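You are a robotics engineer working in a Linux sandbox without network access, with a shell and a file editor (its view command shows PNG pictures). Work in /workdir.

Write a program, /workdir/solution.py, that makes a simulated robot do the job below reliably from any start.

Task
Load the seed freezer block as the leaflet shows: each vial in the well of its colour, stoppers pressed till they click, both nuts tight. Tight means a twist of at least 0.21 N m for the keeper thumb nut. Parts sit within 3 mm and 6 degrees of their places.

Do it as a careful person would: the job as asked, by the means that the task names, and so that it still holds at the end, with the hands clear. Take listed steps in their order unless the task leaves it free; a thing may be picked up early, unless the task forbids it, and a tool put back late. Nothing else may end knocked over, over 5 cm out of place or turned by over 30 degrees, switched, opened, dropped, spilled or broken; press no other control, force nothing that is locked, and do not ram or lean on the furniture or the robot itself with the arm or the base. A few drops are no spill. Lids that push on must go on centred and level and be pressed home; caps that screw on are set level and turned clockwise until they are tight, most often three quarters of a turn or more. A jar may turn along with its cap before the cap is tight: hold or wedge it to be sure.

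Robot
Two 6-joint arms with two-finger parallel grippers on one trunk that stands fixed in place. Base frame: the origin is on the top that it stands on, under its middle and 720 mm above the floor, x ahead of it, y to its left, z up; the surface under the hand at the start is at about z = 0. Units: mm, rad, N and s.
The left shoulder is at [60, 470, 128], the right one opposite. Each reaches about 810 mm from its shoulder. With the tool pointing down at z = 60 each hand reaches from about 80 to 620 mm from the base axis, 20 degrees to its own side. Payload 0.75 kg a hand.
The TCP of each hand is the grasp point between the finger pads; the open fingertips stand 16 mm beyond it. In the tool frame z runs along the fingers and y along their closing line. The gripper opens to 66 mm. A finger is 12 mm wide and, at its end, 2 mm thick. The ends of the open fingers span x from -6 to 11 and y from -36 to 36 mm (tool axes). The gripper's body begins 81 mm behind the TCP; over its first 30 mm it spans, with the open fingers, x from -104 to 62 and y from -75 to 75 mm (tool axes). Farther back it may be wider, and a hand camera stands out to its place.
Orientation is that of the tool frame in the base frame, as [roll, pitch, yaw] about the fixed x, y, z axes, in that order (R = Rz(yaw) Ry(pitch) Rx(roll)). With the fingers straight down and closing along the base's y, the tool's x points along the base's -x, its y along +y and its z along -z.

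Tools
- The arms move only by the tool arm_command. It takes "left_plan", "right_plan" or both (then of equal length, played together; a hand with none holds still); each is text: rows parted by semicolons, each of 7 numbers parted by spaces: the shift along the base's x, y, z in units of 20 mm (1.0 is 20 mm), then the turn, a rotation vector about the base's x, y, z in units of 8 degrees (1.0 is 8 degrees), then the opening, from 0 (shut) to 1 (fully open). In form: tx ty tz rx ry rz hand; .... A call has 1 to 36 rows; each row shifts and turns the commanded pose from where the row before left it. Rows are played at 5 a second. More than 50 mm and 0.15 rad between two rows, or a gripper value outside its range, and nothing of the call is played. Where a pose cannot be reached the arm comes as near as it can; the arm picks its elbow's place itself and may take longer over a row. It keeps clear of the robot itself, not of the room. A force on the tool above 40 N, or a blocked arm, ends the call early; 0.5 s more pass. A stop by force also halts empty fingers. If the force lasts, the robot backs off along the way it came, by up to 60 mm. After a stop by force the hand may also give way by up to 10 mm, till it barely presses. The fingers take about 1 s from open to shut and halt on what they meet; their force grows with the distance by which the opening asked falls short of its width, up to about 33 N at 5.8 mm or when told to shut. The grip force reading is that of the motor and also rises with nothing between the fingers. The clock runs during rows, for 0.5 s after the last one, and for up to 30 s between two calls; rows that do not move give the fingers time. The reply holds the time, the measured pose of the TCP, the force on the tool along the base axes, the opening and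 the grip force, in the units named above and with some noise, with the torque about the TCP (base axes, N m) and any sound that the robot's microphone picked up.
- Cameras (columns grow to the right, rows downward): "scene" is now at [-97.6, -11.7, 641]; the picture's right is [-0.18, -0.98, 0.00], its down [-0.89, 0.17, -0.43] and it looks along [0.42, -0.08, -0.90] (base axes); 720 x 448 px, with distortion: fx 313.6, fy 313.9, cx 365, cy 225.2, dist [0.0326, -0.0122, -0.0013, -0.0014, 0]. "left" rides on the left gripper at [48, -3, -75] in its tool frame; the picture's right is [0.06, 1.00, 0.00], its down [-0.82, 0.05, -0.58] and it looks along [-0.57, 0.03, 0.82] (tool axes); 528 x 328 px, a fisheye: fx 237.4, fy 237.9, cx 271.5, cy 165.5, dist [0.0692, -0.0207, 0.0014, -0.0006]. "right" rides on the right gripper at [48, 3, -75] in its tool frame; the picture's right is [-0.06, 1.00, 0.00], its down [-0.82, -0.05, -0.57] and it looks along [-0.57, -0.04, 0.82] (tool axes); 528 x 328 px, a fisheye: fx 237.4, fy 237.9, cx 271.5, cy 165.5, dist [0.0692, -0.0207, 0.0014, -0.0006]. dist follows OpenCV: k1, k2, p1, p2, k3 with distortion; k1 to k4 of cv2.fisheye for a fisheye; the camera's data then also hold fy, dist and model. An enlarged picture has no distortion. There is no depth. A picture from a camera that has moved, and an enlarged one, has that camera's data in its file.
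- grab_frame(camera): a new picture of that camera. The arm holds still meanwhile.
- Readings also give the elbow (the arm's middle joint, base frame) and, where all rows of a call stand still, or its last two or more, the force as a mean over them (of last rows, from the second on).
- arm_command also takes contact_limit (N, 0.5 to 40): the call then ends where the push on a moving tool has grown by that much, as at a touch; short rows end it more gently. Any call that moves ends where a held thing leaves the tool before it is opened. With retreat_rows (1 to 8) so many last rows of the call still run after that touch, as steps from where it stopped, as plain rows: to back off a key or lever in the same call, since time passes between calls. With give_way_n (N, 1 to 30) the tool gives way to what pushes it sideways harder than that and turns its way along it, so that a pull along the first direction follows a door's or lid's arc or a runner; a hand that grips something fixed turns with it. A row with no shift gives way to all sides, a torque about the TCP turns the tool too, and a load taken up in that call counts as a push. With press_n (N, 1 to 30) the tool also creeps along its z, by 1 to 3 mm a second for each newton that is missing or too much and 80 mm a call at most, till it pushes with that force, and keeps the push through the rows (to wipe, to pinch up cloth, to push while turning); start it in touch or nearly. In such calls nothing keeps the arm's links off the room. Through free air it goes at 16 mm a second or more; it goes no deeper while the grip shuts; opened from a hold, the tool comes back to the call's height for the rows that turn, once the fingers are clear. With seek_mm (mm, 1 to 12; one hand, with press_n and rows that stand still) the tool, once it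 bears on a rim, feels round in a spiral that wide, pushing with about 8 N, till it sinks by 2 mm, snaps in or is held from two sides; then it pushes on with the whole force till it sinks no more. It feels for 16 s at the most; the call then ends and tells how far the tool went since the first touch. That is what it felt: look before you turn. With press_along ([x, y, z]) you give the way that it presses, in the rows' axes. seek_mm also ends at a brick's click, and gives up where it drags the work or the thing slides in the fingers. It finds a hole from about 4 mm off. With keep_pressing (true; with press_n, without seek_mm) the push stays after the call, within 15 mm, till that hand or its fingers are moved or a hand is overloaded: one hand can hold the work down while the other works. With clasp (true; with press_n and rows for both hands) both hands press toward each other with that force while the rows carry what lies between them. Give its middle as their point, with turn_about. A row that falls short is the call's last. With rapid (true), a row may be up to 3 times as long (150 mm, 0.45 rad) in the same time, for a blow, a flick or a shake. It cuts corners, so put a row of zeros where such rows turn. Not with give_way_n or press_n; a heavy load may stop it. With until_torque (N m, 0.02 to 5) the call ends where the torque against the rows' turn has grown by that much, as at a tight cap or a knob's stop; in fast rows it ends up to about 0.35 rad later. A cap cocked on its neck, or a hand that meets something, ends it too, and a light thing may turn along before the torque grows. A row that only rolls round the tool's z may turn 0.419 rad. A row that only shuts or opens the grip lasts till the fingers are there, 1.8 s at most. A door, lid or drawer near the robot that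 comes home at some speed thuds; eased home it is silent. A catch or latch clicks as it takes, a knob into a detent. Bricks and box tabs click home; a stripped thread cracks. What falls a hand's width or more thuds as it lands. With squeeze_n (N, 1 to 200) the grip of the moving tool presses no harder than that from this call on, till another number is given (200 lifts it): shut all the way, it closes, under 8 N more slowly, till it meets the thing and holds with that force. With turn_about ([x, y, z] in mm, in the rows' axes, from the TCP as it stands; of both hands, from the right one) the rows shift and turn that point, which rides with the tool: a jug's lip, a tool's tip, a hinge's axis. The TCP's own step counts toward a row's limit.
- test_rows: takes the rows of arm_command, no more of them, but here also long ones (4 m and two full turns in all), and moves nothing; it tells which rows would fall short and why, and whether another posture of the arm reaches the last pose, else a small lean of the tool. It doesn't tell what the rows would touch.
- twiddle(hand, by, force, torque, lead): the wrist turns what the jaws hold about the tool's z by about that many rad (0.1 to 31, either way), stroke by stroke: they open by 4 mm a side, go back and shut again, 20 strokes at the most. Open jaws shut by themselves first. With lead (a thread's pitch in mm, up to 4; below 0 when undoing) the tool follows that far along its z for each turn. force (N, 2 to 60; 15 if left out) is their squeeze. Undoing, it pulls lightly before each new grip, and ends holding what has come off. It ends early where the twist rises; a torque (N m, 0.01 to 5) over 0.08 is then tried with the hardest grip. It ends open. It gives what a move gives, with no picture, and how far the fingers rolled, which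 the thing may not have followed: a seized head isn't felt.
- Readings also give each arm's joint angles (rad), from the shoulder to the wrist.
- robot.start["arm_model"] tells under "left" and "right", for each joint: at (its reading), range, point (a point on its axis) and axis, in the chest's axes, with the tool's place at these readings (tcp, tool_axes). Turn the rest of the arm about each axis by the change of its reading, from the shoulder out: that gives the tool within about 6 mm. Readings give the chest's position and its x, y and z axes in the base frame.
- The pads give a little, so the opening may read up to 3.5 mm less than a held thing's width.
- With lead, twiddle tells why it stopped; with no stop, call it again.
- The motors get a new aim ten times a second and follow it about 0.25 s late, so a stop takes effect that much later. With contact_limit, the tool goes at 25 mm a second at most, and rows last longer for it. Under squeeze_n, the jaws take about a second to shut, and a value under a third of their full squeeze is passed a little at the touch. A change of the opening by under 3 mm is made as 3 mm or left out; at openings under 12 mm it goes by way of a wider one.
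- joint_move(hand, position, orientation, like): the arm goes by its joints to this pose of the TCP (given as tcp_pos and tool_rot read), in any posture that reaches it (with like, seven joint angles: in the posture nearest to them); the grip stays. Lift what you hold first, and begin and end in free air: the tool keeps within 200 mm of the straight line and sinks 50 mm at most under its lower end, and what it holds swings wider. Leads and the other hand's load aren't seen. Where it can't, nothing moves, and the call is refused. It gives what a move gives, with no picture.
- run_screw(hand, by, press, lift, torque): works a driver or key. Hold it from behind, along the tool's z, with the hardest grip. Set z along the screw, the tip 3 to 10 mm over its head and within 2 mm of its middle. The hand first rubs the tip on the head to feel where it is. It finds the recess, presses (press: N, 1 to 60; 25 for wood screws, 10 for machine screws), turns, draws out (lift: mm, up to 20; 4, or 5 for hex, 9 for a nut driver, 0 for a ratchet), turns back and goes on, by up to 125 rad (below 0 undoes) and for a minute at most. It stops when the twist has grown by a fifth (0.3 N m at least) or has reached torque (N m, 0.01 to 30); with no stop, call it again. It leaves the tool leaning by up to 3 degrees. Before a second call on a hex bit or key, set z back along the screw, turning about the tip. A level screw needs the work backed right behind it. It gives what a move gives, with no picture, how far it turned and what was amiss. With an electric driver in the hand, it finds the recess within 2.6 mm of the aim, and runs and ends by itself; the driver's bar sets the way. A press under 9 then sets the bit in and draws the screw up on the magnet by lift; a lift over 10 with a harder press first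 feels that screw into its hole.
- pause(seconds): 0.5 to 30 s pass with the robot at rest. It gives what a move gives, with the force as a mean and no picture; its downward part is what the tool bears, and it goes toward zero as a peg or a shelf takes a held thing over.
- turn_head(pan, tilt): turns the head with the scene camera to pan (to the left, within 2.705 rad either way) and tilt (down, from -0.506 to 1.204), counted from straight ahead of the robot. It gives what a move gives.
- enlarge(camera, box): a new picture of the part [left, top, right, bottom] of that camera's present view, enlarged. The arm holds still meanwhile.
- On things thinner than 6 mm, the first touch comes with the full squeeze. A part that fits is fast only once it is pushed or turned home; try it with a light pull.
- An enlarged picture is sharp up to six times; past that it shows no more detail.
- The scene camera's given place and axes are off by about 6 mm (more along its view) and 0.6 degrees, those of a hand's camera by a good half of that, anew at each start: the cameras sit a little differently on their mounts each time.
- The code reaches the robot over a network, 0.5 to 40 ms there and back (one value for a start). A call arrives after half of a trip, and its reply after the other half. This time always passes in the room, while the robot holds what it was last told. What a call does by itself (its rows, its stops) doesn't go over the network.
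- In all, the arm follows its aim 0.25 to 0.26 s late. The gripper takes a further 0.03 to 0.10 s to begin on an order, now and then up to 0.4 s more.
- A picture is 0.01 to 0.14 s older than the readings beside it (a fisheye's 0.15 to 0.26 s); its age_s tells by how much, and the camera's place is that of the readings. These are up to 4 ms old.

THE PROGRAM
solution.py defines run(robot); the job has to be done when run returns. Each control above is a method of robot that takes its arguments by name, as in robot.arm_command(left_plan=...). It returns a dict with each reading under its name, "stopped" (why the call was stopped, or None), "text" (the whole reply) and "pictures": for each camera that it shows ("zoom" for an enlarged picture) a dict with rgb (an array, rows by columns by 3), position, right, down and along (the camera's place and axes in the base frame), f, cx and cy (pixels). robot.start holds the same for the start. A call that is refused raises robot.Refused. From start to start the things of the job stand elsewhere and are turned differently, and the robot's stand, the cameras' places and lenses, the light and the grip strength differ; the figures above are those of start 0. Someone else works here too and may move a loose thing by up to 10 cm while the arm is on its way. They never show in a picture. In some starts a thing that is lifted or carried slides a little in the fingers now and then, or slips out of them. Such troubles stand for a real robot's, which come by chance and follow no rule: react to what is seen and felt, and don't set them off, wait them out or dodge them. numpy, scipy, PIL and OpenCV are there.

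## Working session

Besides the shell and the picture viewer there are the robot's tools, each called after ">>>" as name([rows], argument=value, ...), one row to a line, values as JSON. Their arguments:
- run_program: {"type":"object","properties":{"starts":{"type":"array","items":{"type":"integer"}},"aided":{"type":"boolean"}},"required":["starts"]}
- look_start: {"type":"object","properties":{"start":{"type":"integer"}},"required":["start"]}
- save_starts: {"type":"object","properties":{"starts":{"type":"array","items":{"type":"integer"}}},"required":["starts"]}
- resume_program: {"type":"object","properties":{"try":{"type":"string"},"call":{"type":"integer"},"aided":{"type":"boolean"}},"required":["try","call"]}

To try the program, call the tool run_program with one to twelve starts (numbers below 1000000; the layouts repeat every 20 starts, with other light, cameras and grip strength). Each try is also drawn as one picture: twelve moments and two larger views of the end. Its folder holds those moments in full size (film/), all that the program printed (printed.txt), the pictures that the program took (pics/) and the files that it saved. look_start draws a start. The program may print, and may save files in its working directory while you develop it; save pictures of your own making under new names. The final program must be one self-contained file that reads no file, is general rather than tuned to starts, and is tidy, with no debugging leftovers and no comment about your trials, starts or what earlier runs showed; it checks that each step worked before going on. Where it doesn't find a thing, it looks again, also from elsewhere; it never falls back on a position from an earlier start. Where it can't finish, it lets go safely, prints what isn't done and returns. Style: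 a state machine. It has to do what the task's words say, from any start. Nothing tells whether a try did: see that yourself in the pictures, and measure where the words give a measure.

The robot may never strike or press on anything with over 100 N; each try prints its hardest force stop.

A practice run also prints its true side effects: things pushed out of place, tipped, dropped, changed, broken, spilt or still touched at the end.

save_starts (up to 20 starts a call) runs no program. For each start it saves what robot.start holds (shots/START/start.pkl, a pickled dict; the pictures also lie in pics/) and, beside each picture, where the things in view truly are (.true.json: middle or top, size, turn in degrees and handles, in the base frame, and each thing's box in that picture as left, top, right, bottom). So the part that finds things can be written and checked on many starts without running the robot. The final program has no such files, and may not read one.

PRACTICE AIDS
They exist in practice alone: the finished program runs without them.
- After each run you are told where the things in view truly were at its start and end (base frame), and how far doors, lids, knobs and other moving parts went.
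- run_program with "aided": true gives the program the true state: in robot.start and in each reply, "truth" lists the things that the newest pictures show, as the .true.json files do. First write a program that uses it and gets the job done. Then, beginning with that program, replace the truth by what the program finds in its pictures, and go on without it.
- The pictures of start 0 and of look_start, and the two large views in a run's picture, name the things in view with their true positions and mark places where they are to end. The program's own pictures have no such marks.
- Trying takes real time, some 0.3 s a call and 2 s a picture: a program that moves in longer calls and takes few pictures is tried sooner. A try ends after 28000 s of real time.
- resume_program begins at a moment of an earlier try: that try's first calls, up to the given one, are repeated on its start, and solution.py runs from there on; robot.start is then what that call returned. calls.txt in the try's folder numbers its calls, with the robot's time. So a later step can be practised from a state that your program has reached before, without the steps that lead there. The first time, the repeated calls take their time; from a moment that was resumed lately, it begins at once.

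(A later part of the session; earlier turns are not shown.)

```bash
cd /workdir && cat src/00_head.py src/10_kin.py src/20_view.py src/25_head.py
```

```text
"""Loads the seed freezer block in the order of its leaflet.

The scene camera finds the things. Each arm calibrates itself on the coloured
rings of the block, and its hand camera then guides every grasp and every fit.
A state machine (class Job) moves one part at a time and checks it in place.

Units are mm, rad, N and s. A pose is a 4 x 4 matrix in the base frame.
"""
from contextlib import contextmanager
from dataclasses import dataclass
from itertools import islice

import cv2
import numpy as np
from scipy import ndimage
from scipy.spatial.transform import Rotation

# ---------------------------------------------------------------- the parts

BLOCK_HALF = np.array([127.0, 58.0])
BLOCK_TOP = 30.0
WELL_FLOOR = 10.0
RING_RADIUS = 19.5
# In the order of the leaflet; the white well takes the cartridge.
WELLS = {"purple": (-69, 24), "orange": (-23, 24), "pink": (23, 24), "white": (69, 24),
         "red": (-69, -24), "blue": (-23, -24), "yellow": (23, -24), "green": (69, -24)}
COLOURS = [colour for colour in WELLS if colour != "white"]
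STUDS = ((-112.0, 0.0), (112.0, 0.0))
STUD_SHOULDER = 84.5
STUD_TOP = 99.5
VIAL_HEIGHT = 62.0
LABEL_SPAN = (18.0, 54.0)
PLATE_HALF = np.array([127.0, 39.0])
PLATE_THICKNESS = 5.0
HANDLE_HALF = np.array([35.0, 7.0])
RACK_HALF = np.array([87.0, 50.0])
RACK_TOP = 20.0
RACK_FLOOR = 6.0
LEAFLET_HALF = np.array([212.0, 155.0])
LEAFLET_LEAN = 0.28

# Round parts as stacks of cylinders: (radius, lower end, upper end).
SHAPES = {"vial": ((12.0, 0.0, VIAL_HEIGHT),),
          "cartridge": ((12.0, 0.0, 72.5),),
          "stopper": ((8.7, 0.0, 9.0), (12.8, 9.0, 19.0)),
          "nut": ((8.0, 0.0, 5.0), (14.0, 5.0, 15.0))}
HEIGHTS = {"plate": 23.0, **{kind: shape[-1][2] for kind, shape in SHAPES.items()}}



@dataclass(frozen=True, eq=False)
class Step:
    """A part and its seat on the block."""
    kind: str
    colour: str
    place: tuple        # in the block's axes
    height: float       # of the part's underside when it has been set in
    entry: float        # the height at which it begins to go in
    words: str

    @property
    def name(self):
        return f"{self.colour} {self.kind}" if self.colour else self.kind

    @property
    def seat(self):
        return pose((*self.place, self.height))


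NUT_SEATED = STUD_SHOULDER + PLATE_THICKNESS
STEPS = ([Step("vial", colour, well, WELL_FLOOR, BLOCK_TOP, f"the {colour} vial") if colour in COLOURS
          else Step("cartridge", None, well, WELL_FLOOR, BLOCK_TOP, "the cartridge") for colour, well in WELLS.items()]
         + [Step("stopper", None, WELLS[colour], 64.3, WELL_FLOOR + VIAL_HEIGHT, f"the {colour} vial's stopper")
            for colour in COLOURS]
         + [Step("plate", None, (0, 0), STUD_SHOULDER, STUD_TOP, "the keeper plate")]
         + [Step("nut", None, stud, 94.7, STUD_TOP, f"the {which} nut") for which, stud in zip(("first", "second"), STUDS)])

# Colours as the logarithms of red and of blue against green, in a light that gives the table this colour.
TABLE_COLOUR = np.array([76.0, 100.0, 90.0])
GREY = np.array([0.03, -0.06])
TINTS = {"purple": (0.34, 0.46), "orange": (0.61, -0.9), "pink": (0.47, 0.06), "red": (1.06, -0.18),
         "blue": (-0.35, 0.38), "yellow": (0.21, -1.3), "green": (-0.37, -0.65)}
WOOD = (0.24, -0.5)

UP = np.array([0.0, 0.0, 1.0])


class Trouble(Exception):
    """A step went wrong in a way that a fresh look and a new attempt may mend."""


# ---------------------------------------------------------------- geometry

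def turn(vector):
    """Rotation matrices from rotation vectors."""
    return Rotation.from_rotvec(vector).as_matrix()


def turn_vector(matrix):
    return Rotation.from_matrix(matrix).as_rotvec()


def about(axis, angle):
    """Rotation matrices about the x (0), y (1) or z (2) axis, for any array of angles."""
    angle = np.asarray(angle, float)
    i, j = (axis + 1) % 3, (axis + 2) % 3
    matrix = np.zeros(angle.shape + (3, 3))
    matrix[..., axis, axis] = 1
    matrix[..., i, i] = matrix[..., j, j] = np.cos(angle)
    matrix[..., j, i] = np.sin(angle)
    matrix[..., i, j] = -np.sin(angle)
    return matrix


def pose(position=(0, 0, 0), rotation=np.eye(3)):
    position, rotation = np.asarray(position, float), np.asarray(rotation, float)
    matrix = np.zeros(np.broadcast_shapes(position.shape[:-1], rotation.shape[:-2]) + (4, 4))
    matrix[..., :3, :3] = rotation
    matrix[..., :3, 3] = position
    matrix[..., 3, 3] = 1
    return matrix


def flat_pose(x, y, yaw=0.0, z=0.0):
    return pose((x, y, z), about(2, yaw))


def small_pose(six):
    """The pose of a shift followed by a rotation vector."""
    return pose(six[..., :3], turn(six[..., 3:]))


def pose_vector(matrix):
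    return np.concatenate([matrix[..., :3, 3], turn_vector(matrix[..., :3, :3])], -1)


def inverse(matrix):
    return np.linalg.inv(matrix)


def carry(matrix, points):
    """Points of a body in the frame that its pose is given in."""
    return np.asarray(points, float) @ np.swapaxes(matrix[..., :3, :3], -1, -2) + (
        matrix[..., None, :3, 3] if matrix.ndim > 2 else matrix[:3, 3])


def shifted(matrix, shift):
    return pose(matrix[..., :3, 3] + shift, matrix[..., :3, :3])


def unit(vectors):
    return vectors / (np.linalg.norm(vectors, axis=-1, keepdims=True) + 1e-12)


def wrap(angle):
    return (angle + np.pi) % (2 * np.pi) - np.pi


def yaw_of(matrix):
    return np.arctan2(matrix[1, 0], matrix[0, 0])


def lean_of(matrix):
    """The angle between a body's axis and the vertical."""
    return np.arccos(np.clip(matrix[2, 2], -1, 1))


def tool_rotation(yaw, tilt):
    """Fingers down, then tilted about their closing line to point along the heading yaw."""
    return about(2, yaw) @ about(1, np.pi - np.asarray(tilt, float))


def line(start, end, step=10.0):
    """Poses along the straight way from one pose (left out) to another."""
    shift = end[:3, 3] - start[:3, 3]
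    spin = turn_vector(end[:3, :3] @ start[:3, :3].T)
    count = max(1, int(np.ceil(max(np.linalg.norm(shift), 200 * np.linalg.norm(spin)) / step)))
    share = np.arange(1, count + 1)[:, None] / count
    return pose(start[:3, 3] + share * shift, turn(share * spin) @ start[:3, :3])


# ---------------------------------------------------------------- kinematics

class Kinematics:
    """An arm with the joints waist, shoulder, elbow, forearm roll, wrist pitch and wrist roll.

    The shoulder's angle counts from the vertical, and the elbow's from the stretched arm.
    """

    LOWEST = np.array([-2.2, -1.55, 0.45, -1.4, 0.3, -2.85])
    HIGHEST = np.array([2.2, 1.36, 2.8, 1.4, 2.12, 2.85])

    def __init__(self, model, chest):
        points = np.array(model["point"], float)
        self.shoulder = points[1] + [0, 0, chest[2]]
        self.upper = np.linalg.norm(points[3] - points[1])
        self.fore = np.linalg.norm(points[5] - points[3])
        self.hand = np.linalg.norm(np.array(model["tcp"]) - points[5])

    def links(self, q):
        """The places of the elbow and the wrist, and the pose of the tool."""
        a, b, c, d, e, f = np.moveaxis(np.asarray(q, float), -1, 0)
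        waist = about(2, a)
        forearm = waist @ about(1, b + c)
        elbow = self.shoulder + self.upper * (waist @ about(1, b))[..., 2]
        wrist = elbow + self.fore * forearm[..., 2]
        tool = forearm @ about(2, d) @ about(1, e) @ about(2, f)
        return elbow, wrist, pose(wrist + self.hand * tool[..., 2], tool)

    def tool(self, q):
        return self.links(q)[2]

    def joints(self, tool):
        """Joint angles for tool poses; a pose too far away gives a stretched elbow."""
        rotation = tool[..., :3, :3]
        x, y, z = np.moveaxis(tool[..., :3, 3] - self.hand * rotation[..., 2] - self.shoulder, -1, 0)
        a, out = np.arctan2(y, x), np.hypot(x, y)
        bend = (out ** 2 + z ** 2 - self.upper ** 2 - self.fore ** 2) / (2 * self.upper * self.fore)
        c = np.arccos(np.clip(bend, -1, 1))
        b = np.arctan2(out, z) - np.arctan2(self.fore * np.sin(c), self.upper + self.fore * np.cos(c))
        rest = np.swapaxes(about(2, a) @ about(1, b + c), -1, -2) @ rotation
        return np.stack([a, b, c, np.arctan2(rest[..., 1, 2], rest[..., 0, 2]),
                         np.arccos(np.clip(rest[..., 2, 2], -1, 1)),
                         np.arctan2(rest[..., 2, 1], -rest[..., 2, 0])], -1)

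    def slack(self, q):
        """How far the joints are from the ends of their working range."""
        return np.minimum(q - self.LOWEST, self.HIGHEST - q).min(-1)

    def axes(self, q):
        """The direction of each joint's axis and a point on it."""
        q = np.asarray(q, float)
        elbow, wrist, tool = self.links(q)
        waist = about(2, q[..., 0])
        forearm = waist @ about(1, q[..., 1] + q[..., 2])
        shoulder = np.broadcast_to(self.shoulder, wrist.shape)
        directions = [waist[..., 2], waist[..., 1], waist[..., 1], forearm[..., 2],
                      (forearm @ about(2, q[..., 3]))[..., 1], tool[..., :3, 2]]
        return np.stack(directions, -2), np.stack([shoulder, shoulder, elbow, wrist, wrist, wrist], -2)

    def torques(self, q, point, force):
        """The joint torques (N m) of a force at a point of the tool."""
        directions, points = self.axes(q)
        return (np.cross(point[..., None, :] - points, force) * directions).sum(-1) / 1000

    def weight_torques(self, q):
        elbow, wrist, tool = self.links(q)
        hand = tool[..., :3, 3] + tool[..., :3, :3] @ np.array([-15.0, 0.0, -110.0])
        return (self.torques(q, hand, -9 * UP)
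                + self.torques(q, (elbow + wrist) / 2, -9 * UP) * [0, 1, 1, 0, 0, 0]
                + self.torques(q, (elbow + self.shoulder) / 2, -8 * UP) * [0, 1, 0, 0, 0, 0])


# ---------------------------------------------------------------- pictures

def camera_pose(picture):
    axes = np.column_stack([picture["right"], picture["down"], picture["along"]])
    u, _, v = np.linalg.svd(axes)
    return pose(picture["position"], u @ v)


def lens_pixels(picture, local):
    """Where points, given in a camera's axes, lie in its whole (not enlarged) picture."""
    x, y, z = np.moveaxis(np.asarray(local, float), -1, 0)
    k, side = picture["dist"], np.hypot(x, y) + 1e-9
    if picture["model"] == "fisheye":
        angle = np.arctan2(side, z)
        scale = angle * (1 + k[0] * angle ** 2 + k[1] * angle ** 4) / side
    else:
        slope = np.minimum(side / np.maximum(z, 1e-3), 1.6)
        scale = slope * (1 + k[0] * slope ** 2 + k[1] * slope ** 4) / side
    return np.stack([picture["cx"] + picture["f"] * scale * x, picture["cy"] + picture["fy"] * scale * y], -1)


def box_around(picture, local, margin=4):
    """The part of a camera's picture that holds some points, for an enlargement."""
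    pixels = lens_pixels(picture, local)
    size = np.array(picture["rgb"].shape[1::-1])
    low = np.clip(pixels.min(0) - margin, 0, size - 60)
    high = np.clip(pixels.max(0) + margin, low + 60, size)
    return [int(v) for v in (*low, *high)]


def sample(image, pixels):
    shape = pixels.shape[:-1]
    if not pixels.size:
        return np.zeros(shape + image.shape[2:], image.dtype)
    grid = pixels.reshape(-1, shape[-1], 2).astype(np.float32)
    values = cv2.remap(image, grid[..., 0], grid[..., 1], cv2.INTER_LINEAR, borderMode=cv2.BORDER_REPLICATE)
    return values.reshape(shape + image.shape[2:])


def chroma(rgb):
    """Colour without brightness: the logarithms of red and of blue against green."""
    logs = np.log(np.asarray(rgb, np.float32) + 8)
    return np.stack([logs[..., 0] - logs[..., 1], logs[..., 2] - logs[..., 1]], -1)


class View:
    """An enlarged picture, which has no distortion, and the pose of its camera."""

    def __init__(self, picture, camera):
        self.rgb = cv2.GaussianBlur(picture["rgb"].astype(np.float32), (0, 0), 0.8)
        self.f, self.centre = picture["f"], np.array([picture["cx"], picture["cy"]]) - 0.5
        self.size = np.array(self.rgb.shape[1::-1])
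        self.camera = camera
        self.covered = np.zeros(self.rgb.shape[:2], np.uint8)

    @property
    def eye(self):
        return self.camera[:3, 3]

    def local(self, points):
        return (np.asarray(points, float) - self.eye) @ self.camera[:3, :3]

    def pixels(self, points):
        local = self.local(points)
        return self.centre + self.f * local[..., :2] / np.maximum(local[..., 2:], 1.0)

    def inside(self, pixels, margin=3):
        return ((pixels > margin) & (pixels < self.size - 1 - margin)).all(-1)

    def colours(self, points):
        return sample(self.rgb, self.pixels(points))

    def outline(self, hulls, grow=0):
        """A mask of convex bodies, each given by points of its hull."""
        mask = np.zeros_like(self.covered)
        for hull in hulls:
            if (self.local(hull)[:, 2] > 3).all():
                pixels = np.clip(self.pixels(hull), -20000, 20000)
                cv2.fillConvexPoly(mask, cv2.convexHull(pixels.round().astype(np.int32)), 1)
        return cv2.dilate(mask, np.ones((2 * grow + 1,) * 2, np.uint8)) if grow else mask

    def shows(self, pixels, covered):
        column, row = np.moveaxis(np.clip(pixels.round(), 0, self.size - 1).astype(int), -1, 0)
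        return self.inside(pixels) & (covered[row, column] == 0)


def mosaic(whole, tiles):
    """One picture from enlarged parts of a whole one, each brought to the exposure of the whole."""
    f = min(tile["f"] for tile in tiles)
    low = f * np.min([-np.array([tile["cx"], tile["cy"]]) / tile["f"] for tile in tiles], 0)
    high = f * np.max([(np.array(tile["rgb"].shape[1::-1]) - [tile["cx"], tile["cy"]]) / tile["f"] for tile in tiles], 0)
    width, height = (high - low).astype(int)
    rgb = np.zeros((height, width, 3), np.float32)
    for tile in tiles:
        centre, scale = np.array([tile["cx"], tile["cy"]]), f / tile["f"]
        rows, columns = np.mgrid[:tile["rgb"].shape[0]:6, :tile["rgb"].shape[1]:6]
        rays = np.stack([columns - centre[0], rows - centre[1], np.full(rows.shape, tile["f"])], -1)
        ratios = (sample(whole["rgb"], lens_pixels(whole, rays)) + 1.0) / (tile["rgb"][rows, columns] + 1.0)
        placing = np.column_stack([scale * np.eye(2), scale * (0.5 - centre) - low - 0.5])
        cv2.warpAffine((tile["rgb"] * np.median(ratios, (0, 1))).astype(np.float32), placing, (width, height), rgb,
                       borderMode=cv2.BORDER_TRANSPARENT)
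    return dict(tiles[0], rgb=rgb, f=f, cx=-low[0], cy=-low[1])


def survey_picture(robot, pan):
    """A sharp picture of the table from the scene camera."""
    robot.turn_head(pan=pan, tilt=1.0)
    whole = robot.grab_frame(camera="scene")["pictures"]["scene"]
    boxes = [[left, top, left + 200, top + 125] for top in (60, 178, 296) for left in (75, 265, 455)]
    return mosaic(whole, [robot.enlarge(camera="scene", box=box)["pictures"]["zoom"] for box in boxes])
```

```bash
cd /workdir && cat src/30_edges.py src/40_arm.py
```

```text
# ---------------------------------------------------------------- fitting outlines to pictures
#
# An outline is an array of edge points, one a row: place (3), direction along the edge (3)
# and the colour step to expect across it (3, all zero where any step will do). The step is
# counted from the right of the edge's direction to its left, as the camera sees it.

def edges(points, tangents, step=(0, 0, 0)):
    points = np.asarray(points, float)
    return np.hstack([points, np.broadcast_to(tangents, points.shape), np.broadcast_to(step, points.shape)])


def circle_points(radius, z, count=48, centre=(0, 0)):
    angles = np.linspace(0, 2 * np.pi, count, endpoint=False)
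    return np.column_stack([centre[0] + radius * np.cos(angles), centre[1] + radius * np.sin(angles),
                            np.full(count, float(z))])


def circle_edges(radius, z, count=48, centre=(0, 0), step=(0, 0, 0)):
    """A level circle; the step leads from its outside to its inside."""
    return edges(circle_points(radius, z, count, centre), np.cross(UP, circle_points(1, 0, count)), step)


def straight_edges(start, end, count, step=(0, 0, 0)):
    start, end = np.asarray(start, float), np.asarray(end, float)
    return edges(start + np.linspace(0.06, 0.94, count)[:, None] * (end - start), unit(end - start), step)


def near_arc(radius, z, eye, step=(0, 0, 0), count=64):
    """The part of a cylinder's girth that faces the eye."""
    arc = circle_edges(radius, z, count, step=step)
    return arc[arc[:, :2] @ eye[:2] > radius * (radius + 0.12 * np.linalg.norm(eye[:2]))]


def flanks(radius, low, high, eye, count, step=(0, 0, 0)):
    """The two sides of a cylinder as the eye sees them; the step leads into the cylinder."""
    spread = np.arccos(min(1.0, radius / (np.linalg.norm(eye[:2]) + 1e-9)))
    bearing = np.arctan2(eye[1], eye[0])
    right, left = (radius * np.array([np.cos(bearing + s), np.sin(bearing + s)]) for s in (spread, -spread))
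    return np.vstack([straight_edges([*right, low], [*right, high], count, step),
                      straight_edges([*left, high], [*left, low], count, step)])


def colour_step(name):
    """The direction in which the colour changes from something grey to a printed colour."""
    if name not in TINTS:
        return np.zeros(3)
    colour = np.exp([TINTS[name][0], 0, TINTS[name][1]])
    return unit(colour - colour.mean())


def block_outline(eye):
    rings = [circle_edges(RING_RADIUS, BLOCK_TOP, 48, centre, colour_step(name)) for name, centre in WELLS.items()]
    return np.vstack(rings)


def vial_outline(eye):
    low, high = LABEL_SPAN
    return np.vstack([near_arc(12.1, low, eye), circle_edges(12.1, high, 48), flanks(12.1, low, high, eye, 20)])


def cartridge_outline(eye):
    top = HEIGHTS["cartridge"]
    return np.vstack([near_arc(12, 0.5, eye), circle_edges(12, top - 1, 48), flanks(12, 2, top - 2, eye, 28)])


def stopper_outline(eye):
    radius, low, high = SHAPES["stopper"][1]
    return np.vstack([circle_edges(radius, high - 0.4, 80), near_arc(radius, low, eye, count=80),
                      flanks(radius, low, high - 1, eye, 5)])


def nut_outline(eye):
    radius, low, high = SHAPES["nut"][1]
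    return np.vstack([circle_edges(radius - 0.2, high, 72), near_arc(radius, low, eye, count=72),
                      circle_edges(3.5, high, 28, step=-unit(np.ones(3))), flanks(radius, low, high, eye, 5)])


def box_corners(half, z):
    return np.array([[half[0], half[1], z], [-half[0], half[1], z], [-half[0], -half[1], z], [half[0], -half[1], z]])


def box_hull(half, low, high):
    return np.vstack([box_corners(half, low), box_corners(half, high)])


def box_outline(half, low, high, eye, spacing, step=(0, 0, 0)):
    """The silhouette's level edges of a box seen from above; the step leads into the box."""
    top, parts = box_corners(half, high), []
    for start, end in zip(top, np.roll(top, -1, 0)):
        faces_eye = np.cross(end - start, UP) @ (eye - start) > 0
        drop = (high - low) * faces_eye * UP
        parts.append(straight_edges(start - drop, end - drop, int(np.linalg.norm(end - start) / spacing) + 2, step))
    return np.vstack(parts)


def plate_outline(eye):
    darker = -unit(np.ones(3))
    handle = box_outline(HANDLE_HALF, PLATE_THICKNESS, HEIGHTS["plate"], eye, 2.0, darker)
    holes = [circle_edges(3.75, PLATE_THICKNESS, 16, centre) for centre in STUDS]
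    return np.vstack([box_outline(PLATE_HALF, PLATE_THICKNESS, PLATE_THICKNESS, eye, 4.0), handle, *holes])


def rack_outline(eye):
    return box_outline(RACK_HALF, 0, RACK_TOP, eye, 4.0, unit(np.array([1, 0.4, 0])))


def leaflet_outline(eye):
    left, right = np.outer((1, -1), (0, LEAFLET_HALF[0], 0))
    slope, paper = about(1, LEAFLET_LEAN) @ (60 * UP), unit(np.array([1, 0.7, 0.7]))
    return np.vstack([straight_edges(left, right, 80, paper), straight_edges(right, right + slope, 16, paper),
                      straight_edges(left + slope, left, 16, paper)])


OUTLINES = {"rack": rack_outline, "leaflet": leaflet_outline, "vial": vial_outline, "cartridge": cartridge_outline,
            "stopper": stopper_outline, "nut": nut_outline, "plate": plate_outline}


@dataclass
class Fit:
    """The pose of a body as a picture shows it."""
    pose: np.ndarray
    information: np.ndarray     # of a small pose in the body's axes, from the picture alone
    share: float                # of the edge points in sight, those that were found
    count: int


def outline_in_view(view, outline, where):
    """An outline's points at a pose: the rows, their pixels and the normals (to the left) there."""
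    rows = outline(carry(inverse(where), view.eye))
    pixels = view.pixels(carry(where, rows[:, :3]))
    along = unit(view.pixels(carry(where, rows[:, :3] + 0.1 * rows[:, 3:6])) - pixels)
    return rows, pixels, np.column_stack([along[:, 1], -along[:, 0]])


def step_strength(before, after, expected):
    """How strongly the colour changes, against the brightness, and in the expected way if given."""
    change = (after - before) / (0.5 * (before + after).mean(-1, keepdims=True) + 25)
    signed = (change * expected).sum(-1)
    return np.where(np.abs(expected).sum(-1) > 0, 1.3 * signed, np.linalg.norm(change, axis=-1))


def search_outline(view, outline, where, shifts, covered, blur):
    """The best of some shifts (base axes) of a body, by the edges under its outline."""
    rows, pixels, normals = outline_in_view(view, outline, where)
    keep = slice(None, None, max(1, len(rows) // 120))
    rows, normals = rows[keep], normals[keep]
    pixels = view.pixels(carry(where, rows[:, :3]) + shifts[:, None])
    image = cv2.GaussianBlur(view.rgb, (0, 0), max(0.5, 0.6 * blur))
    gap = max(1.5, blur) * normals
    strength = step_strength(sample(image, pixels - gap), sample(image, pixels + gap), rows[:, 6:])
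    shown = view.shows(pixels, covered)
    scores = (np.clip(strength, -0.05, 0.3) * shown).sum(1) / (shown.sum(1) + 0.15 * len(rows))
    return shifted(where, shifts[scores.argmax()])


def find_edges(view, pixels, normals, expected, reach):
    """For each edge point, how far along its normal the picture has an edge, and how clear it is."""
    offsets = np.arange(-np.ceil(reach) - 2, np.ceil(reach) + 2.1, 0.5)
    spots = pixels[:, None] + offsets[:, None] * normals[:, None]
    along = 1.2 * normals[:, None, ::-1] * [1, -1]
    profile = sum(sample(view.rgb, spots + k * along) for k in (-1, 0, 1)) / 3
    level = profile.mean(-1, keepdims=True).mean(1, keepdims=True) + 25
    change = (profile[:, 4:] - profile[:, :-4]) / level
    strength = np.where(np.abs(expected).sum(-1)[:, None] > 0, 1.3 * (change * expected[:, None]).sum(-1),
                        np.linalg.norm(change, axis=-1))
    offsets = offsets[2:-2]
    peak = (strength[:, 1:-1] >= strength[:, :-2]) & (strength[:, 1:-1] > strength[:, 2:])
    merit = np.sqrt(np.maximum(strength[:, 1:-1], 0)) * peak * np.exp(-0.5 * (offsets[1:-1] / reach) ** 2)
    best, every = merit.argmax(1) + 1, np.arange(len(pixels))
    left, top, right = (strength[every, best + k] for k in (-1, 0, 1))
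    finer = np.clip(0.5 * (left - right) / np.minimum(left - 2 * top + right, -1e-6), -0.5, 0.5)
    return offsets[best] + 0.5 * finer, top * peak[every, best - 1]


def fit_outline(view, outline, where, spread, covered, reach, faintest=0.035):
    """Refines a body's pose. The spread is its uncertainty beforehand (shift and turn, body axes)."""
    prior, first = np.diag(1 / np.asarray(spread, float) ** 2), where
    fit = Fit(where, np.zeros((6, 6)), 0.0, 0)
    for span in np.maximum(reach * np.array([1, 0.7, 0.45, 0.3, 0.2, 0, 0]), 1.5):
        rows, pixels, normals = outline_in_view(view, outline, where)
        shown = view.shows(pixels, covered)
        if shown.sum() < 12:
            return Fit(where, np.zeros((6, 6)), 0.0, 0)
        rows, pixels, normals = rows[shown], pixels[shown], normals[shown]
        offsets, strength = find_edges(view, pixels, normals, rows[:, 6:], span)
        nudges = small_pose(np.diag([0.1, 0.1, 0.1, 1e-3, 1e-3, 1e-3]))
        moved = view.pixels(carry(where @ nudges, rows[:, :3])) - pixels
        slopes = (moved * normals).sum(-1).T / [0.1, 0.1, 0.1, 1e-3, 1e-3, 1e-3]
        noise = max(0.5, 0.3 * span)
        away, change = pose_vector(inverse(first) @ where), np.zeros(6)
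        for _ in range(5):
            misses = offsets - slopes @ change
            weights = (strength > faintest) / (1 + (misses / noise) ** 2) / (2.5 * noise) ** 2
            information = slopes.T @ (weights[:, None] * slopes)
            change = np.linalg.solve(information + prior, slopes.T @ (weights * offsets) - prior @ away)
        where = where @ small_pose(change)
        scale = view.f / np.linalg.norm(where[:3, 3] - view.eye)
        found = (strength > faintest) & (np.abs(misses) < max(1.0, 0.35 * scale))
        fit = Fit(where, information, found.mean(), int(found.sum()))
    return fit


def shift_grid(reach, step, axes):
    """A round grid of shifts in the plane of two directions."""
    ticks = np.arange(-np.floor(reach / step), np.floor(reach / step) + 1) * step
    grid = np.stack(np.meshgrid(ticks, ticks), -1).reshape(-1, 2)
    return grid[np.linalg.norm(grid, axis=1) <= reach] @ np.asarray(axes, float)


def locate(view, outline, where, reach, spread, covered, axes=np.eye(3)[:2]):
    """Finds a body up to reach from where it is expected, and fits it there."""
    scale = view.f / np.linalg.norm(where[:3, 3] - view.eye)
    step = max(0.7, reach / 14)
    where = search_outline(view, outline, where, shift_grid(reach, step, axes), covered, 0.8 * step * scale)
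    return fit_outline(view, outline, where, spread, covered, max(3.0, 1.6 * step * scale))


# ---------------------------------------------------------------- the arms

FULL_OPENING = 66.0
# Cuts through a finger, in the tool's axes: z, least x, greatest x, thickness.
FINGER_SECTIONS = np.array([(16.0, -4.0, 9.0, 2.5), (-42.0, -18.0, 22.0, 27.0), (-70.0, -18.0, 22.0, 27.0)])

# The joints are springs with dry friction, which grows with the weight that they bear.
STIFFNESS = np.array([150.0, 140.0, 215.0, 40.0, 90.0, 18.0])    # N m / rad
FRICTION = np.array([0.38, 1.2, 1.3, 0.085, 0.33, 0.04])          # N m
FRICTION_SHARE = np.array([0.0, 0.15, 0.0, 0.0, 0.0, 0.0])
UNDERRATED = np.array([0.0, 0.08, 0.0, 0.0, 0.0, 0.0])           # of the weight, what shows in the readings
SAG = np.array([0.0, 0.0028, 0.0016, 0.0, 0.0, 0.0])             # rad / N m of weight


def finger_hulls(width):
    """The corners of the two fingers, in the tool's axes."""
    return [np.array([(x, side * (width / 2 + y), z) for z, back, front, thick in FINGER_SECTIONS
                      for x in (back, front) for y in (0, thick)]) for side in (-1, 1)]


class Arm:
    """Moves one arm by its true tool pose, which is the reading corrected by the calibration."""

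    # Calibration: joint offsets (6), give of the joints under their load (6), camera mount (6).
    USUAL = np.r_[np.zeros(9), 0.004, 0.0055, np.zeros(7)]
    SPREAD = np.array([0.012, 0.012, 0.015, 0.035, 0.035, 0.035,
                       1e-5, 0.001, 0.002, 0.004, 0.004, 1e-5,
                       2.5, 2.5, 2.5, 0.006, 0.006, 0.006])

    def __init__(self, robot, side):
        self.robot, self.side, self.reply = robot, side, robot.start
        self.kin = Kinematics(robot.start["arm_model"][side], robot.start["chest position"])
        self.lens = robot.start["pictures"][side]
        self.mount = inverse(self.reading()) @ camera_pose(self.lens)
        self.errors = self.USUAL.copy()
        self.opening = min(self.read("grip_width"), FULL_OPENING)
        self.sounds = ""
        self.feel_aim()

    # readings

    def read(self, name):
        return self.reply[f"{self.side}_{name}"]

    def reading(self):
        return pose(self.read("tcp_pos"), Rotation.from_euler("xyz", self.read("tool_rot")).as_matrix())

    def motors(self):
        return self.kin.joints(self.reading())

    def motor_torques(self):
        """What the motors give beyond holding the arm's weight."""
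        q = self.motors()
        wrist = self.kin.links(q)[1]
        return (UNDERRATED * self.kin.weight_torques(q) - self.kin.axes(q)[0] @ self.read("torque")
                - self.kin.torques(q, wrist, np.array(self.read("wrist_force"))))

    # calibration

    def joint_errors(self, q, errors):
        return errors[:6] + errors[6:12] * self.kin.weight_torques(q)

    def true_tool(self, motors):
        return self.kin.tool(motors + self.joint_errors(motors, self.errors))

    def true_camera(self, motors, errors):
        return self.kin.tool(motors + self.joint_errors(motors, errors)) @ self.mount @ small_pose(errors[12:])

    def camera_mount(self):
        return self.mount @ small_pose(self.errors[12:])

    def tool(self):
        return self.true_tool(self.motors())

    def motors_for(self, tool):
        q = self.kin.joints(tool)
        return q - self.joint_errors(q - self.joint_errors(q, self.errors), self.errors)

    # pictures

    def look(self, points):
        """An enlarged picture of some points."""
        tool = self.tool()
        camera = tool @ self.camera_mount()
        box = box_around(self.lens, carry(inverse(camera), points))
        view = View(self.robot.enlarge(camera=self.side, box=box)["pictures"]["zoom"], camera)
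        view.covered = view.outline([carry(tool, hull) for hull in finger_hulls(self.read("grip_width"))], 3)
        return view

    # motion

    def call(self, control, **arguments):
        self.reply = getattr(self.robot, control)(**arguments)
        self.sounds += str(self.reply.get("heard") or "")
        return self.reply["stopped"]

    def friction(self, q):
        return FRICTION + FRICTION_SHARE * np.abs(self.kin.weight_torques(q))

    def command(self, q, torques):
        """The commanded joint angles with which the motors give these torques at these angles."""
        return q + torques / STIFFNESS - SAG * self.kin.weight_torques(q)

    def drag(self):
        """The part of the springs' torques that friction can bear."""
        q = self.motors()
        return np.clip((self.aim - self.command(q, 0)) * STIFFNESS, -self.friction(q), self.friction(q))

    def feel_aim(self):
        """Tells the command from the motors' torques, after the robot has set it by itself."""
        self.aim = self.command(self.motors(), self.motor_torques())

    def play(self, commands, **options):
        """Plays commanded joint angles, one set a row. Returns why it was stopped, if it was."""
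        rows, last = [], self.kin.tool(self.aim)
        for tool in self.kin.tool(np.array(commands)):
            step = np.r_[tool[:3, 3] - last[:3, 3], turn_vector(tool[:3, :3] @ last[:3, :3].T)]
            parts = int(max(np.linalg.norm(step[:3]) / 49, np.linalg.norm(step[3:]) / 0.145)) + 1
            row = np.r_[step[:3] / parts / 20, np.degrees(step[3:]) / parts / 8, self.opening / FULL_OPENING]
            rows += [" ".join(f"{v:.5f}" for v in row)] * parts
            last = tool
        for first in range(0, len(rows), 36):
            stopped = self.call("arm_command", **{f"{self.side}_plan": "; ".join(rows[first:first + 36])}, **options)
            if stopped:
                self.feel_aim()
                return stopped
        self.aim = np.array(commands[-1])
        return None

    def follow(self, tools, push=None, **options):
        """Goes through poses, leading each joint by as much as its friction holds it back.

        Without push the way is free. With it, the tool may bear on something, with these
        forces (one for all poses, or one for each).
        """
        tools, q, drag, commands = np.array(tools), self.motors(), self.drag(), []
        forces = np.broadcast_to(0.0 if push is None else push, (len(tools), 3))
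        for goal, tool, force in zip(self.motors_for(tools), tools, forces):
            drag = np.clip(drag + 8 * STIFFNESS * (goal - q), -self.friction(goal), self.friction(goal))
            commands.append(self.command(goal, drag + self.kin.torques(goal, tool[:3, 3], force)))
            q = goal
        stopped = self.play(commands + commands[-1:], **options)
        if push is None and not stopped:
            self.aim = self.command(self.motors(), self.drag())
        return stopped

    def move(self, goal, step=12.0, **options):
        return self.follow(line(self.tool(), goal, step), **options)

    def settle(self, goal, sideways=0.5, upright=1.5, point=(0, 0, 0), tries=5):
        """Brings a point of the tool to where it is at the goal."""
        for _ in range(tries):
            miss = carry(self.tool(), point) - carry(goal, point)
            if np.linalg.norm(miss[:2]) < sideways and abs(miss[2]) < upright:
                break
            self.move(goal, 8.0)

    def press(self, tool, force):
        """Bears down with a force, from a pose in touch. The joints' friction is taken to resist it."""
        q = self.motors_for(tool)
        torques = self.kin.torques(q, tool[:3, 3], -force * UP)
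        return self.play([self.command(q, torques + self.friction(q) * np.tanh(torques / self.friction(q) / 2))] * 3)

    def wait(self, rows=1, **options):
        """Keeps the command, while the fingers go to their opening."""
        plan = "; ".join([f"0 0 0 0 0 0 {self.opening / FULL_OPENING:.4f}"] * rows)
        return self.call("arm_command", **{f"{self.side}_plan": plan}, **options)

    def open_to(self, width, rows=1, **options):
        self.opening = float(np.clip(width, 0, FULL_OPENING))
        return self.wait(rows, **options)
```

```bash
cd /workdir && cat src/45_calib.py src/50_world.py src/55_scan.py
```

```text
class Calibration:
    """Fits the arms' errors, the scene camera's pose and the block's pose to all views of the rings."""

    SCENE_SPREAD = np.array([5.0, 5.0, 7.0, 0.009, 0.009, 0.009])
    SLOP = np.diag(np.array([0.35, 0.35, 0.35, 0.002, 0.002, 0.002]) ** 2)

    def __init__(self, arms):
        self.arms = list(arms)
        self.scene_error = np.zeros(6)
        self.block_places = []      # x, y and yaw; one more whenever the block turns out to have moved
        self.sightings = {source: [] for source in (*self.arms, "scene")}

    @property
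    def block(self):
        return flat_pose(*self.block_places[-1])

    def new_block_place(self, where):
        self.block_places.append(np.array([where[0, 3], where[1, 3], yaw_of(where)]))

    def add(self, source, told, view, fit):
        """A sighting of the block. Told are an arm's motor angles, or the scene camera's given pose."""
        spread = np.linalg.inv(fit.information + 1e-4 * np.eye(6)) + self.SLOP
        self.sightings[source].append((told, inverse(view.camera) @ fit.pose, len(self.block_places) - 1,
                                       np.linalg.inv(np.linalg.cholesky(spread))))

    def misses(self, source, errors, places):
        if not self.sightings[source]:
            return np.zeros((0, 6))
        told, seen, place, whiten = (np.array(column) for column in zip(*self.sightings[source]))
        cameras = told @ small_pose(errors) if source == "scene" else source.true_camera(told, errors)
        x, y, yaw = places[place].T
        blocks = pose(np.column_stack([x, y, 0 * x]), about(2, yaw))
        return (whiten @ pose_vector(inverse(blocks) @ cameras @ seen)[..., None])[..., 0]

    def solve(self):
        sources = [*self.arms, "scene"]
        values = np.concatenate([*(arm.errors for arm in self.arms), self.scene_error, *self.block_places])
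        usual = np.concatenate([*(arm.USUAL for arm in self.arms), np.zeros(6), *self.block_places])
        spread = np.concatenate([*(arm.SPREAD for arm in self.arms), self.SCENE_SPREAD,
                                 np.tile([200.0, 200.0, 2.0], len(self.block_places))])

        def all_misses(v):
            *errors, places = np.split(v, [18, 36, 42])
            return np.vstack([self.misses(s, e, places.reshape(-1, 3)) for s, e in zip(sources, errors)])

        for _ in range(3):
            misses = all_misses(values)
            weights = np.repeat(1 / np.sqrt(1 + (misses ** 2).sum(1) / 30), 6)
            slopes = np.column_stack([(all_misses(values + 1e-3 * step) - misses).ravel() / 1e-3 * weights
                                      for step in np.diag(spread)])
            values = values - spread * np.linalg.solve(
                slopes.T @ slopes + np.eye(len(values)), slopes.T @ (misses.ravel() * weights) + (values - usual) / spread)
        self.arms[0].errors, self.arms[1].errors, self.scene_error, places = np.split(values, [18, 36, 42])
        self.block_places = list(places.reshape(-1, 3))


# ---------------------------------------------------------------- what stands on the table

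class Solid:
    """A box with rounded upright corners; all corner, it is a cylinder. A clear one hides nothing."""

    def __init__(self, where, half, low, high, corner=0.0, clear=False):
        self.pose = where @ pose((0, 0, (low + high) / 2))
        self.core = np.array([half[0] - corner, half[1] - corner, (high - low) / 2])
        self.corner, self.clear = corner, clear
        extent = np.abs(self.pose[:3, :3]) @ (self.core + [corner, corner, 0])
        self.bounds = self.pose[:3, 3] - extent, self.pose[:3, 3] + extent

    def distance(self, points):
        x, y, z = np.moveaxis(np.abs((points - self.pose[:3, 3]) @ self.pose[:3, :3]) - self.core, -1, 0)
        flat = np.hypot(np.maximum(x, 0), np.maximum(y, 0)) + np.minimum(np.maximum(x, y), 0) - self.corner
        return np.hypot(np.maximum(flat, 0), np.maximum(z, 0)) + np.minimum(np.maximum(flat, z), 0)

    def hull(self):
        rim = circle_points(self.corner, 0, 12 if self.corner else 1)
        return carry(self.pose, (box_hull(self.core, -self.core[2], self.core[2])[:, None] + rim).reshape(-1, 3))


def cylinder(where, radius, low, high, clear=False):
    return Solid(where, (radius, radius), low, high, radius, clear)


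def solids_of(kind, where):
    """The simple bodies that a thing is made of."""
    if kind == "block":
        studs = [cylinder(where @ flat_pose(*stud), *part) for stud in STUDS
                 for part in ((6.0, BLOCK_TOP, STUD_SHOULDER), (3.0, STUD_SHOULDER, STUD_TOP))]
        return [Solid(where, BLOCK_HALF, 0, BLOCK_TOP), *studs]
    if kind == "plate":
        return [Solid(where, PLATE_HALF, 0, PLATE_THICKNESS, clear=True),
                Solid(where, HANDLE_HALF, PLATE_THICKNESS, HEIGHTS["plate"])]
    if kind == "rack":
        return [Solid(where, RACK_HALF, 0, RACK_TOP)]
    if kind == "leaflet":
        sheet = where @ pose(rotation=about(1, LEAFLET_LEAN))
        return [Solid(sheet, (2, LEAFLET_HALF[0]), 0, 2 * LEAFLET_HALF[1]),
                Solid(where @ pose((150, 0, 0)), (150, LEAFLET_HALF[0]), 0, 5)]
    return [cylinder(where, *part) for part in SHAPES[kind]]


def robot_solids(arms):
    """The foot and the leaning pole of the scene camera, and the bases of the arms."""
    origin, pole = pose(), pose((0, 0, 150), about(1, -0.18))
    bases = [cylinder(flat_pose(*arm.kin.shoulder[:2]), *part) for arm in arms
             for part in ((107, 0, 14), (72, 0, 90), (55, 0, 160))]
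    return [cylinder(origin, 55, 0, 65), Solid(origin, (38, 38), 0, 95, 6), cylinder(origin, 34, 0, 160),
            cylinder(pole, 22, 0, 420, clear=True), *bases]


def hulls_of(solids):
    return [solid.hull() for solid in solids if not solid.clear]


def distance_to(solids, points, most=20.0):
    """How far points are from the nearest solid, up to some distance."""
    flat = np.reshape(points, (-1, 3))
    x, y, z = flat.T.copy()
    distances = np.full(len(flat), most, float)
    for solid in solids:
        low, high = solid.bounds[0] - most, solid.bounds[1] + most
        near = np.flatnonzero((z < high[2]) & (x > low[0]) & (x < high[0]) & (y > low[1]) & (y < high[1]))
        distances[near] = np.minimum(distances[near], solid.distance(flat[near]))
    return distances.reshape(np.shape(points)[:-1])


@dataclass(eq=False)
class Part:
    kind: str
    pose: np.ndarray
    colour: str = None      # of a vial's label

    @property
    def name(self):
        return f"{self.colour} {self.kind}" if self.colour else self.kind

    @property
    def middle(self):
        return carry(self.pose, HEIGHTS[self.kind] / 2 * UP)

    def solids(self):
        return solids_of(self.kind, self.pose)


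class World:
    """Where everything was seen last."""

    def __init__(self, arms):
        self.robot_solids = robot_solids(arms)
        self.table = None       # a map of its top
        self.places = {}        # the poses of the block, the rack and the leaflet
        self.loose = []
        self.seated = []        # their poses are in the block's axes

    @property
    def block(self):
        return self.places["block"]

    def load_solids(self):
        return [solid for part in self.seated for solid in solids_of(part.kind, self.block @ part.pose)]

    def solids(self, without=()):
        """All obstacles but for some places, given by name, and some loose parts."""
        return (self.robot_solids + self.load_solids()
                + [solid for kind, where in self.places.items() if kind not in without for solid in solids_of(kind, where)]
                + [solid for part in self.loose if part not in without for solid in part.solids()])

    def nearest(self, name, place):
        """The loose parts of a name, the nearest first."""
        return sorted((part for part in self.loose if part.name == name), key=lambda part: np.linalg.norm(part.middle - place))

    def update(self, scan):
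        """Takes in what a picture shows. A part that isn't found stays unless its place is plainly empty."""
        found = scan.parts()

        def replaced(old):
            return any(new.name == old.name and (old.kind not in ("stopper", "nut"))
                       or np.linalg.norm(new.middle - old.middle) < 20 for new in found)

        self.loose = found + [old for old in self.loose if not replaced(old) and not scan.bare(old)]


# ---------------------------------------------------------------- finding things

SHADES = {name: code for code, name in enumerate(["other", "hidden", "table", "wood", "grey", "white", *TINTS])}
GRID_STEP = 3.0
GRID = np.stack(np.meshgrid(np.arange(-90, 780, GRID_STEP), np.arange(-660, 660, GRID_STEP), [0.0], indexing="ij"),
                -1)[:, :, 0]


def shade_table():
    """The shade of each colour, for chromas from -2 to 2 in steps of 0.02."""
    tones = np.stack(np.meshgrid(*[np.linspace(-2, 2, 201)] * 2, indexing="ij"), -1) - GREY
    table = np.zeros(tones.shape[:2], np.uint8)
    for name, tint in {"table": chroma(TABLE_COLOUR), "wood": WOOD, **TINTS}.items():
        size, way = np.linalg.norm(tint - GREY), unit(tint - GREY)
        along, across = tones @ way, np.abs(tones @ [-way[1], way[0]])
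        table[(along > 0.55 * size) & (along < 1.55 * size) & (across < 0.07 + 0.15 * along)] = SHADES[name]
    table[np.linalg.norm(tones - [0.03, -0.02], axis=-1) < 0.15] = SHADES["grey"]
    return table


SHADE_TABLE = shade_table()


def shades_of(view):
    """Sorts a picture's pixels by colour, with the table as the measure of the light."""
    few = view.rgb[::5, ::5]
    red, blue = np.moveaxis(chroma(few), -1, 0)
    teal = (red > -0.5) & (red < -0.12) & (np.abs(blue + 0.1) < 0.18) & (view.covered[::5, ::5] == 0)
    gains = TABLE_COLOUR / np.median(few[teal], 0) if teal.mean() > 0.02 else 1.0
    rgb = view.rgb * np.float32(gains)
    red, blue = np.moveaxis(np.clip(np.round(chroma(rgb) / 0.02) + 100, 0, 200).astype(np.uint8), -1, 0)
    shades = SHADE_TABLE[red, blue]
    shades[rgb.max(-1) < 0.3 * TABLE_COLOUR[1]] = SHADES["grey"]
    shades[(shades == SHADES["grey"]) & (rgb[..., 1] > 1.2 * TABLE_COLOUR[1])] = SHADES["white"]
    shades[view.covered > 0] = SHADES["hidden"]
    return shades


def border_probes(values, half, gap):
    """Probes that ask for a map's values just inside a rectangle's border and for none just outside."""
    spots = np.array([(x, y) for x in (-1, -0.5, 0, 0.5, 1) for y in (-1, 1)] + [(-1, 0), (1, 0)])
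    outward, rest = np.trunc(spots), 1 - values
    return ([(values, spot * half - gap * way) for spot, way in zip(spots, outward)]
            + [(rest, spot * half + gap * way) for spot, way in zip(spots, outward)])


class Scan:
    """Searches a wide picture for things: by their colours first, then by their outlines."""

    def __init__(self, view, world, centre=(0, 0), reach=2000):
        self.view, self.world = view, world
        middle = (np.asarray(centre[:2]) - GRID[0, 0, :2]) / GRID_STEP
        self.window = tuple(slice(max(0, int(m - reach / GRID_STEP)), int(m + reach / GRID_STEP) + 1) for m in middle)
        self.grid = GRID[self.window]
        self.shades = shades_of(view)
        self.covered = view.covered
        self.toward = unit((view.eye - self.grid) * [1, 1, 0])

    def shade_at(self, points):
        pixels = self.view.pixels(points)
        column, row = np.moveaxis(np.clip(pixels.round(), 0, self.view.size - 1).astype(np.int32), -1, 0)
        return np.where(self.view.inside(pixels), self.shades[row, column], SHADES["hidden"])

    def layer(self, name, z):
        """A map of where a shade is seen, if it lies at some height."""
        return (self.shade_at(self.grid + z * UP) == SHADES[name]).astype(np.float32)

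    def girdle(self, radius, angles, heights):
        """For each place on the grid, the shades on a cylinder there; the angle 0 faces the camera."""
        return np.array([self.shade_at(self.grid + radius * self.toward @ about(2, angle) + z * UP)
                         for angle in angles for z in heights])

    def peaks(self, score, least, most):
        """The places of the highest peaks of a map."""
        score = ndimage.uniform_filter(score.astype(np.float32), 3)
        places = []
        while len(places) < most and score.max() > least:
            places.append(self.grid[np.unravel_index(score.argmax(), score.shape)])
            score[np.linalg.norm(self.grid - places[-1], axis=-1) < 18] = 0
        return places

    def best_placing(self, probes, yaws):
        """The flat pose at which probes, each a map and a point of the body, have their highest mean."""
        best, pad, (rows, columns) = (-np.inf, None), 80, self.grid.shape[:2]
        maps = {id(values): np.pad(values.astype(np.float32), pad) for values, _ in probes}
        for yaw in yaws:
            total = 0
            for values, point in probes:
                row, column = pad + np.round(about(2, yaw)[:2, :2] @ point / GRID_STEP).astype(int)
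                total = total + maps[id(values)][row:row + rows, column:column + columns]
            if total.max() > best[0] * len(probes):
                place = self.grid[np.unravel_index(total.argmax(), total.shape)]
                best = total.max() / len(probes), flat_pose(*place[:2], yaw)
        return best

    def hide(self, solids):
        mask = self.view.outline(hulls_of(solids), 2)
        self.covered = self.covered | mask
        self.shades[mask > 0] = SHADES["hidden"]

    def bare(self, part):
        """Whether the table shows where a part should be."""
        points = part.middle + circle_points(5, 0.25 * HEIGHTS[part.kind], 8)
        return np.mean(self.shade_at(points) == SHADES["table"]) > 0.8

    def fit(self, kind, where, reach):
        spread = [8, 8, 0.5, 0.002, 0.002, 0.001 if kind in SHAPES else 0.1]
        return locate(self.view, OUTLINES[kind], where, reach, spread, self.covered)

    def fit_long(self, kind, where, degrees):
        """Fits a thing that may also be turned by so many degrees."""
        yaws = np.radians(np.arange(-degrees, degrees + 1, 3))
        return max((self.fit(kind, where @ flat_pose(0, 0, yaw), 12) for yaw in yaws), key=lambda fit: fit.count)

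    # the things that stay

    def table(self):
        """A map of the table's top, short of its edges."""
        patches, count = ndimage.label(ndimage.binary_opening(self.layer("table", 0), iterations=2))
        sizes = np.bincount(patches.ravel())[patches]
        cells = np.argwhere((patches > 0) & (sizes > 400))[:, ::-1].astype(np.int32)
        if not len(cells):
            return None
        top = cv2.fillConvexPoly(np.zeros(patches.shape, np.uint8), cv2.convexHull(cells), 1)
        return ndimage.binary_erosion(top, iterations=5)

    def block(self):
        level = self.shade_at(self.grid + BLOCK_TOP * UP)
        radii = GRID_STEP * np.hypot(*np.mgrid[-7:8, -7:8])
        ring = ((radii > 12.5) & (radii < 20.5)).astype(np.float32)
        probes = [(cv2.filter2D((level == SHADES[name]).astype(np.float32), -1, ring / ring.sum()), WELLS[name])
                  for name in TINTS]
        score, where = self.best_placing(probes, np.radians(np.arange(0, 360, 3)))
        return where if score > 0.15 else None

    def rack(self):
        score, where = self.best_placing(border_probes(ndimage.uniform_filter(self.layer("wood", RACK_TOP), 3), RACK_HALF, 5),
                                    np.radians(np.arange(0, 180, 2)))
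        return self.fit_long("rack", where, 6).pose if score > 0.7 else None

    def leaflet(self):
        paper = ndimage.uniform_filter(self.layer("white", 0), 3)
        table, half = 1 - paper, LEAFLET_HALF[0]
        foot = np.linspace(-0.95, 0.95, 12) * half
        probes = ([(paper, (7, y)) for y in foot] + [(table, (-7, y)) for y in foot]
                  + [(values, (x, side * (half + out))) for x in (15, 30) for side in (-1, 1)
                     for values, out in ((paper, -9), (table, 15))])
        score, where = self.best_placing(probes, np.radians(np.arange(-40, 41, 1.5)))
        return self.fit_long("leaflet", where, 6).pose if score > 0.72 else None

    # the loose parts

    def floor(self, place):
        """The height at which a part stands at a place."""
        rack = self.world.places.get("rack")
        return RACK_FLOOR * bool(rack is not None and solids_of("rack", rack)[0].distance(place + 5 * UP) < 0)

    def vials(self, free):
        labels = self.girdle(12, np.linspace(-0.9, 0.9, 5), (26, 34, 42, 50))
        beside = self.girdle(24, (-1.9, -1.4, 1.4, 1.9), (30, 46))
        for colour in TINTS:
            score = (labels == SHADES[colour]).mean(0) - (beside == SHADES[colour]).mean(0)
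            for place in self.peaks(score * free, 0.35, 5):
                fit = self.fit("vial", pose(place + self.floor(place) * UP), 8)
                if fit.share > 0.5:
                    yield Part("vial", fit.pose, colour)
                    break

    def cartridges(self, free):
        side = np.isin(self.girdle(12, (-0.7, 0, 0.7), (6, 16, 62)), [SHADES["white"], SHADES["grey"]]).mean(0)
        top = (self.girdle(7, np.arange(6) * np.pi / 3, [HEIGHTS["cartridge"]]) == SHADES["white"]).mean(0)
        beside = (self.girdle(24, (-1.6, 1.6), (30, 50, 68)) == SHADES["white"]).mean(0)
        fits = [self.fit("cartridge", pose(place + self.floor(place) * UP), 8)
                for place in self.peaks((side * top - 0.3 * beside) * free, 0.45, 10)]
        best = max(fits, key=lambda fit: fit.count, default=None)
        if best and best.share > 0.6:
            yield Part("cartridge", best.pose)

    def plates(self, free):
        light = self.view.colours(self.grid + 19 * UP).mean(-1)
        dark = (light < 0.8 * ndimage.uniform_filter(light, 21)) * self.layer("grey", 19) * free
        dark = ndimage.uniform_filter(dark, 3)
        rest = (1 - dark) * free
        probes = ([(dark, (x, 0)) for x in np.linspace(-28, 28, 8)]
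                  + [(rest, (x, y)) for x in (-20, 0, 20) for y in (-24, 24)] + [(rest, (x, 0)) for x in (-52, 52)])
        score, where = self.best_placing(probes, np.radians(np.arange(0, 180, 6)))
        if score > 0.8:
            fit = self.fit_long("plate", where, 18)
            if fit.share > 0.5:
                yield Part("plate", fit.pose)

    def caps(self, free):
        """Stoppers and nuts; a nut has a dark hole."""
        angles = np.arange(8) * np.pi / 4
        top = self.girdle(8, angles, [17])
        score = (top == SHADES["grey"]).sum(0) / np.maximum((top != SHADES["hidden"]).sum(0), 5)
        score -= 0.6 * (self.girdle(24, angles, [12]) == SHADES["grey"]).mean(0)
        for place in self.peaks(score * free, 0.55, 20):
            fit = self.fit("nut", pose(place), 6)
            hole, face = (self.view.colours(carry(fit.pose, circle_points(r, 15, 8))).mean(-1) for r in (1.2, 7))
            kind = "nut" if np.median(hole) < 0.62 * np.median(face) else "stopper"
            if kind == "stopper":
                fit = self.fit(kind, pose(place), 6)
            if fit.share > 0.6 and fit.count > 40:
                yield Part(kind, fit.pose)

    def parts(self):
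        """All loose parts in sight. Each hides what lies behind it from the searches that follow."""
        fixed = self.world.solids(without=["rack", *self.world.loose])
        free = self.world.table[self.window] & (distance_to(fixed, self.grid + 3 * UP) > 8)
        self.hide(self.world.robot_solids + self.world.load_solids() + solids_of("block", self.world.block))
        found = []
        for search in (self.vials, self.plates, self.cartridges, self.caps):
            for part in search(free):
                found.append(part)
                self.hide(part.solids())
                free = free & (distance_to(part.solids(), self.grid + 3 * UP) > 8)
        return found
```

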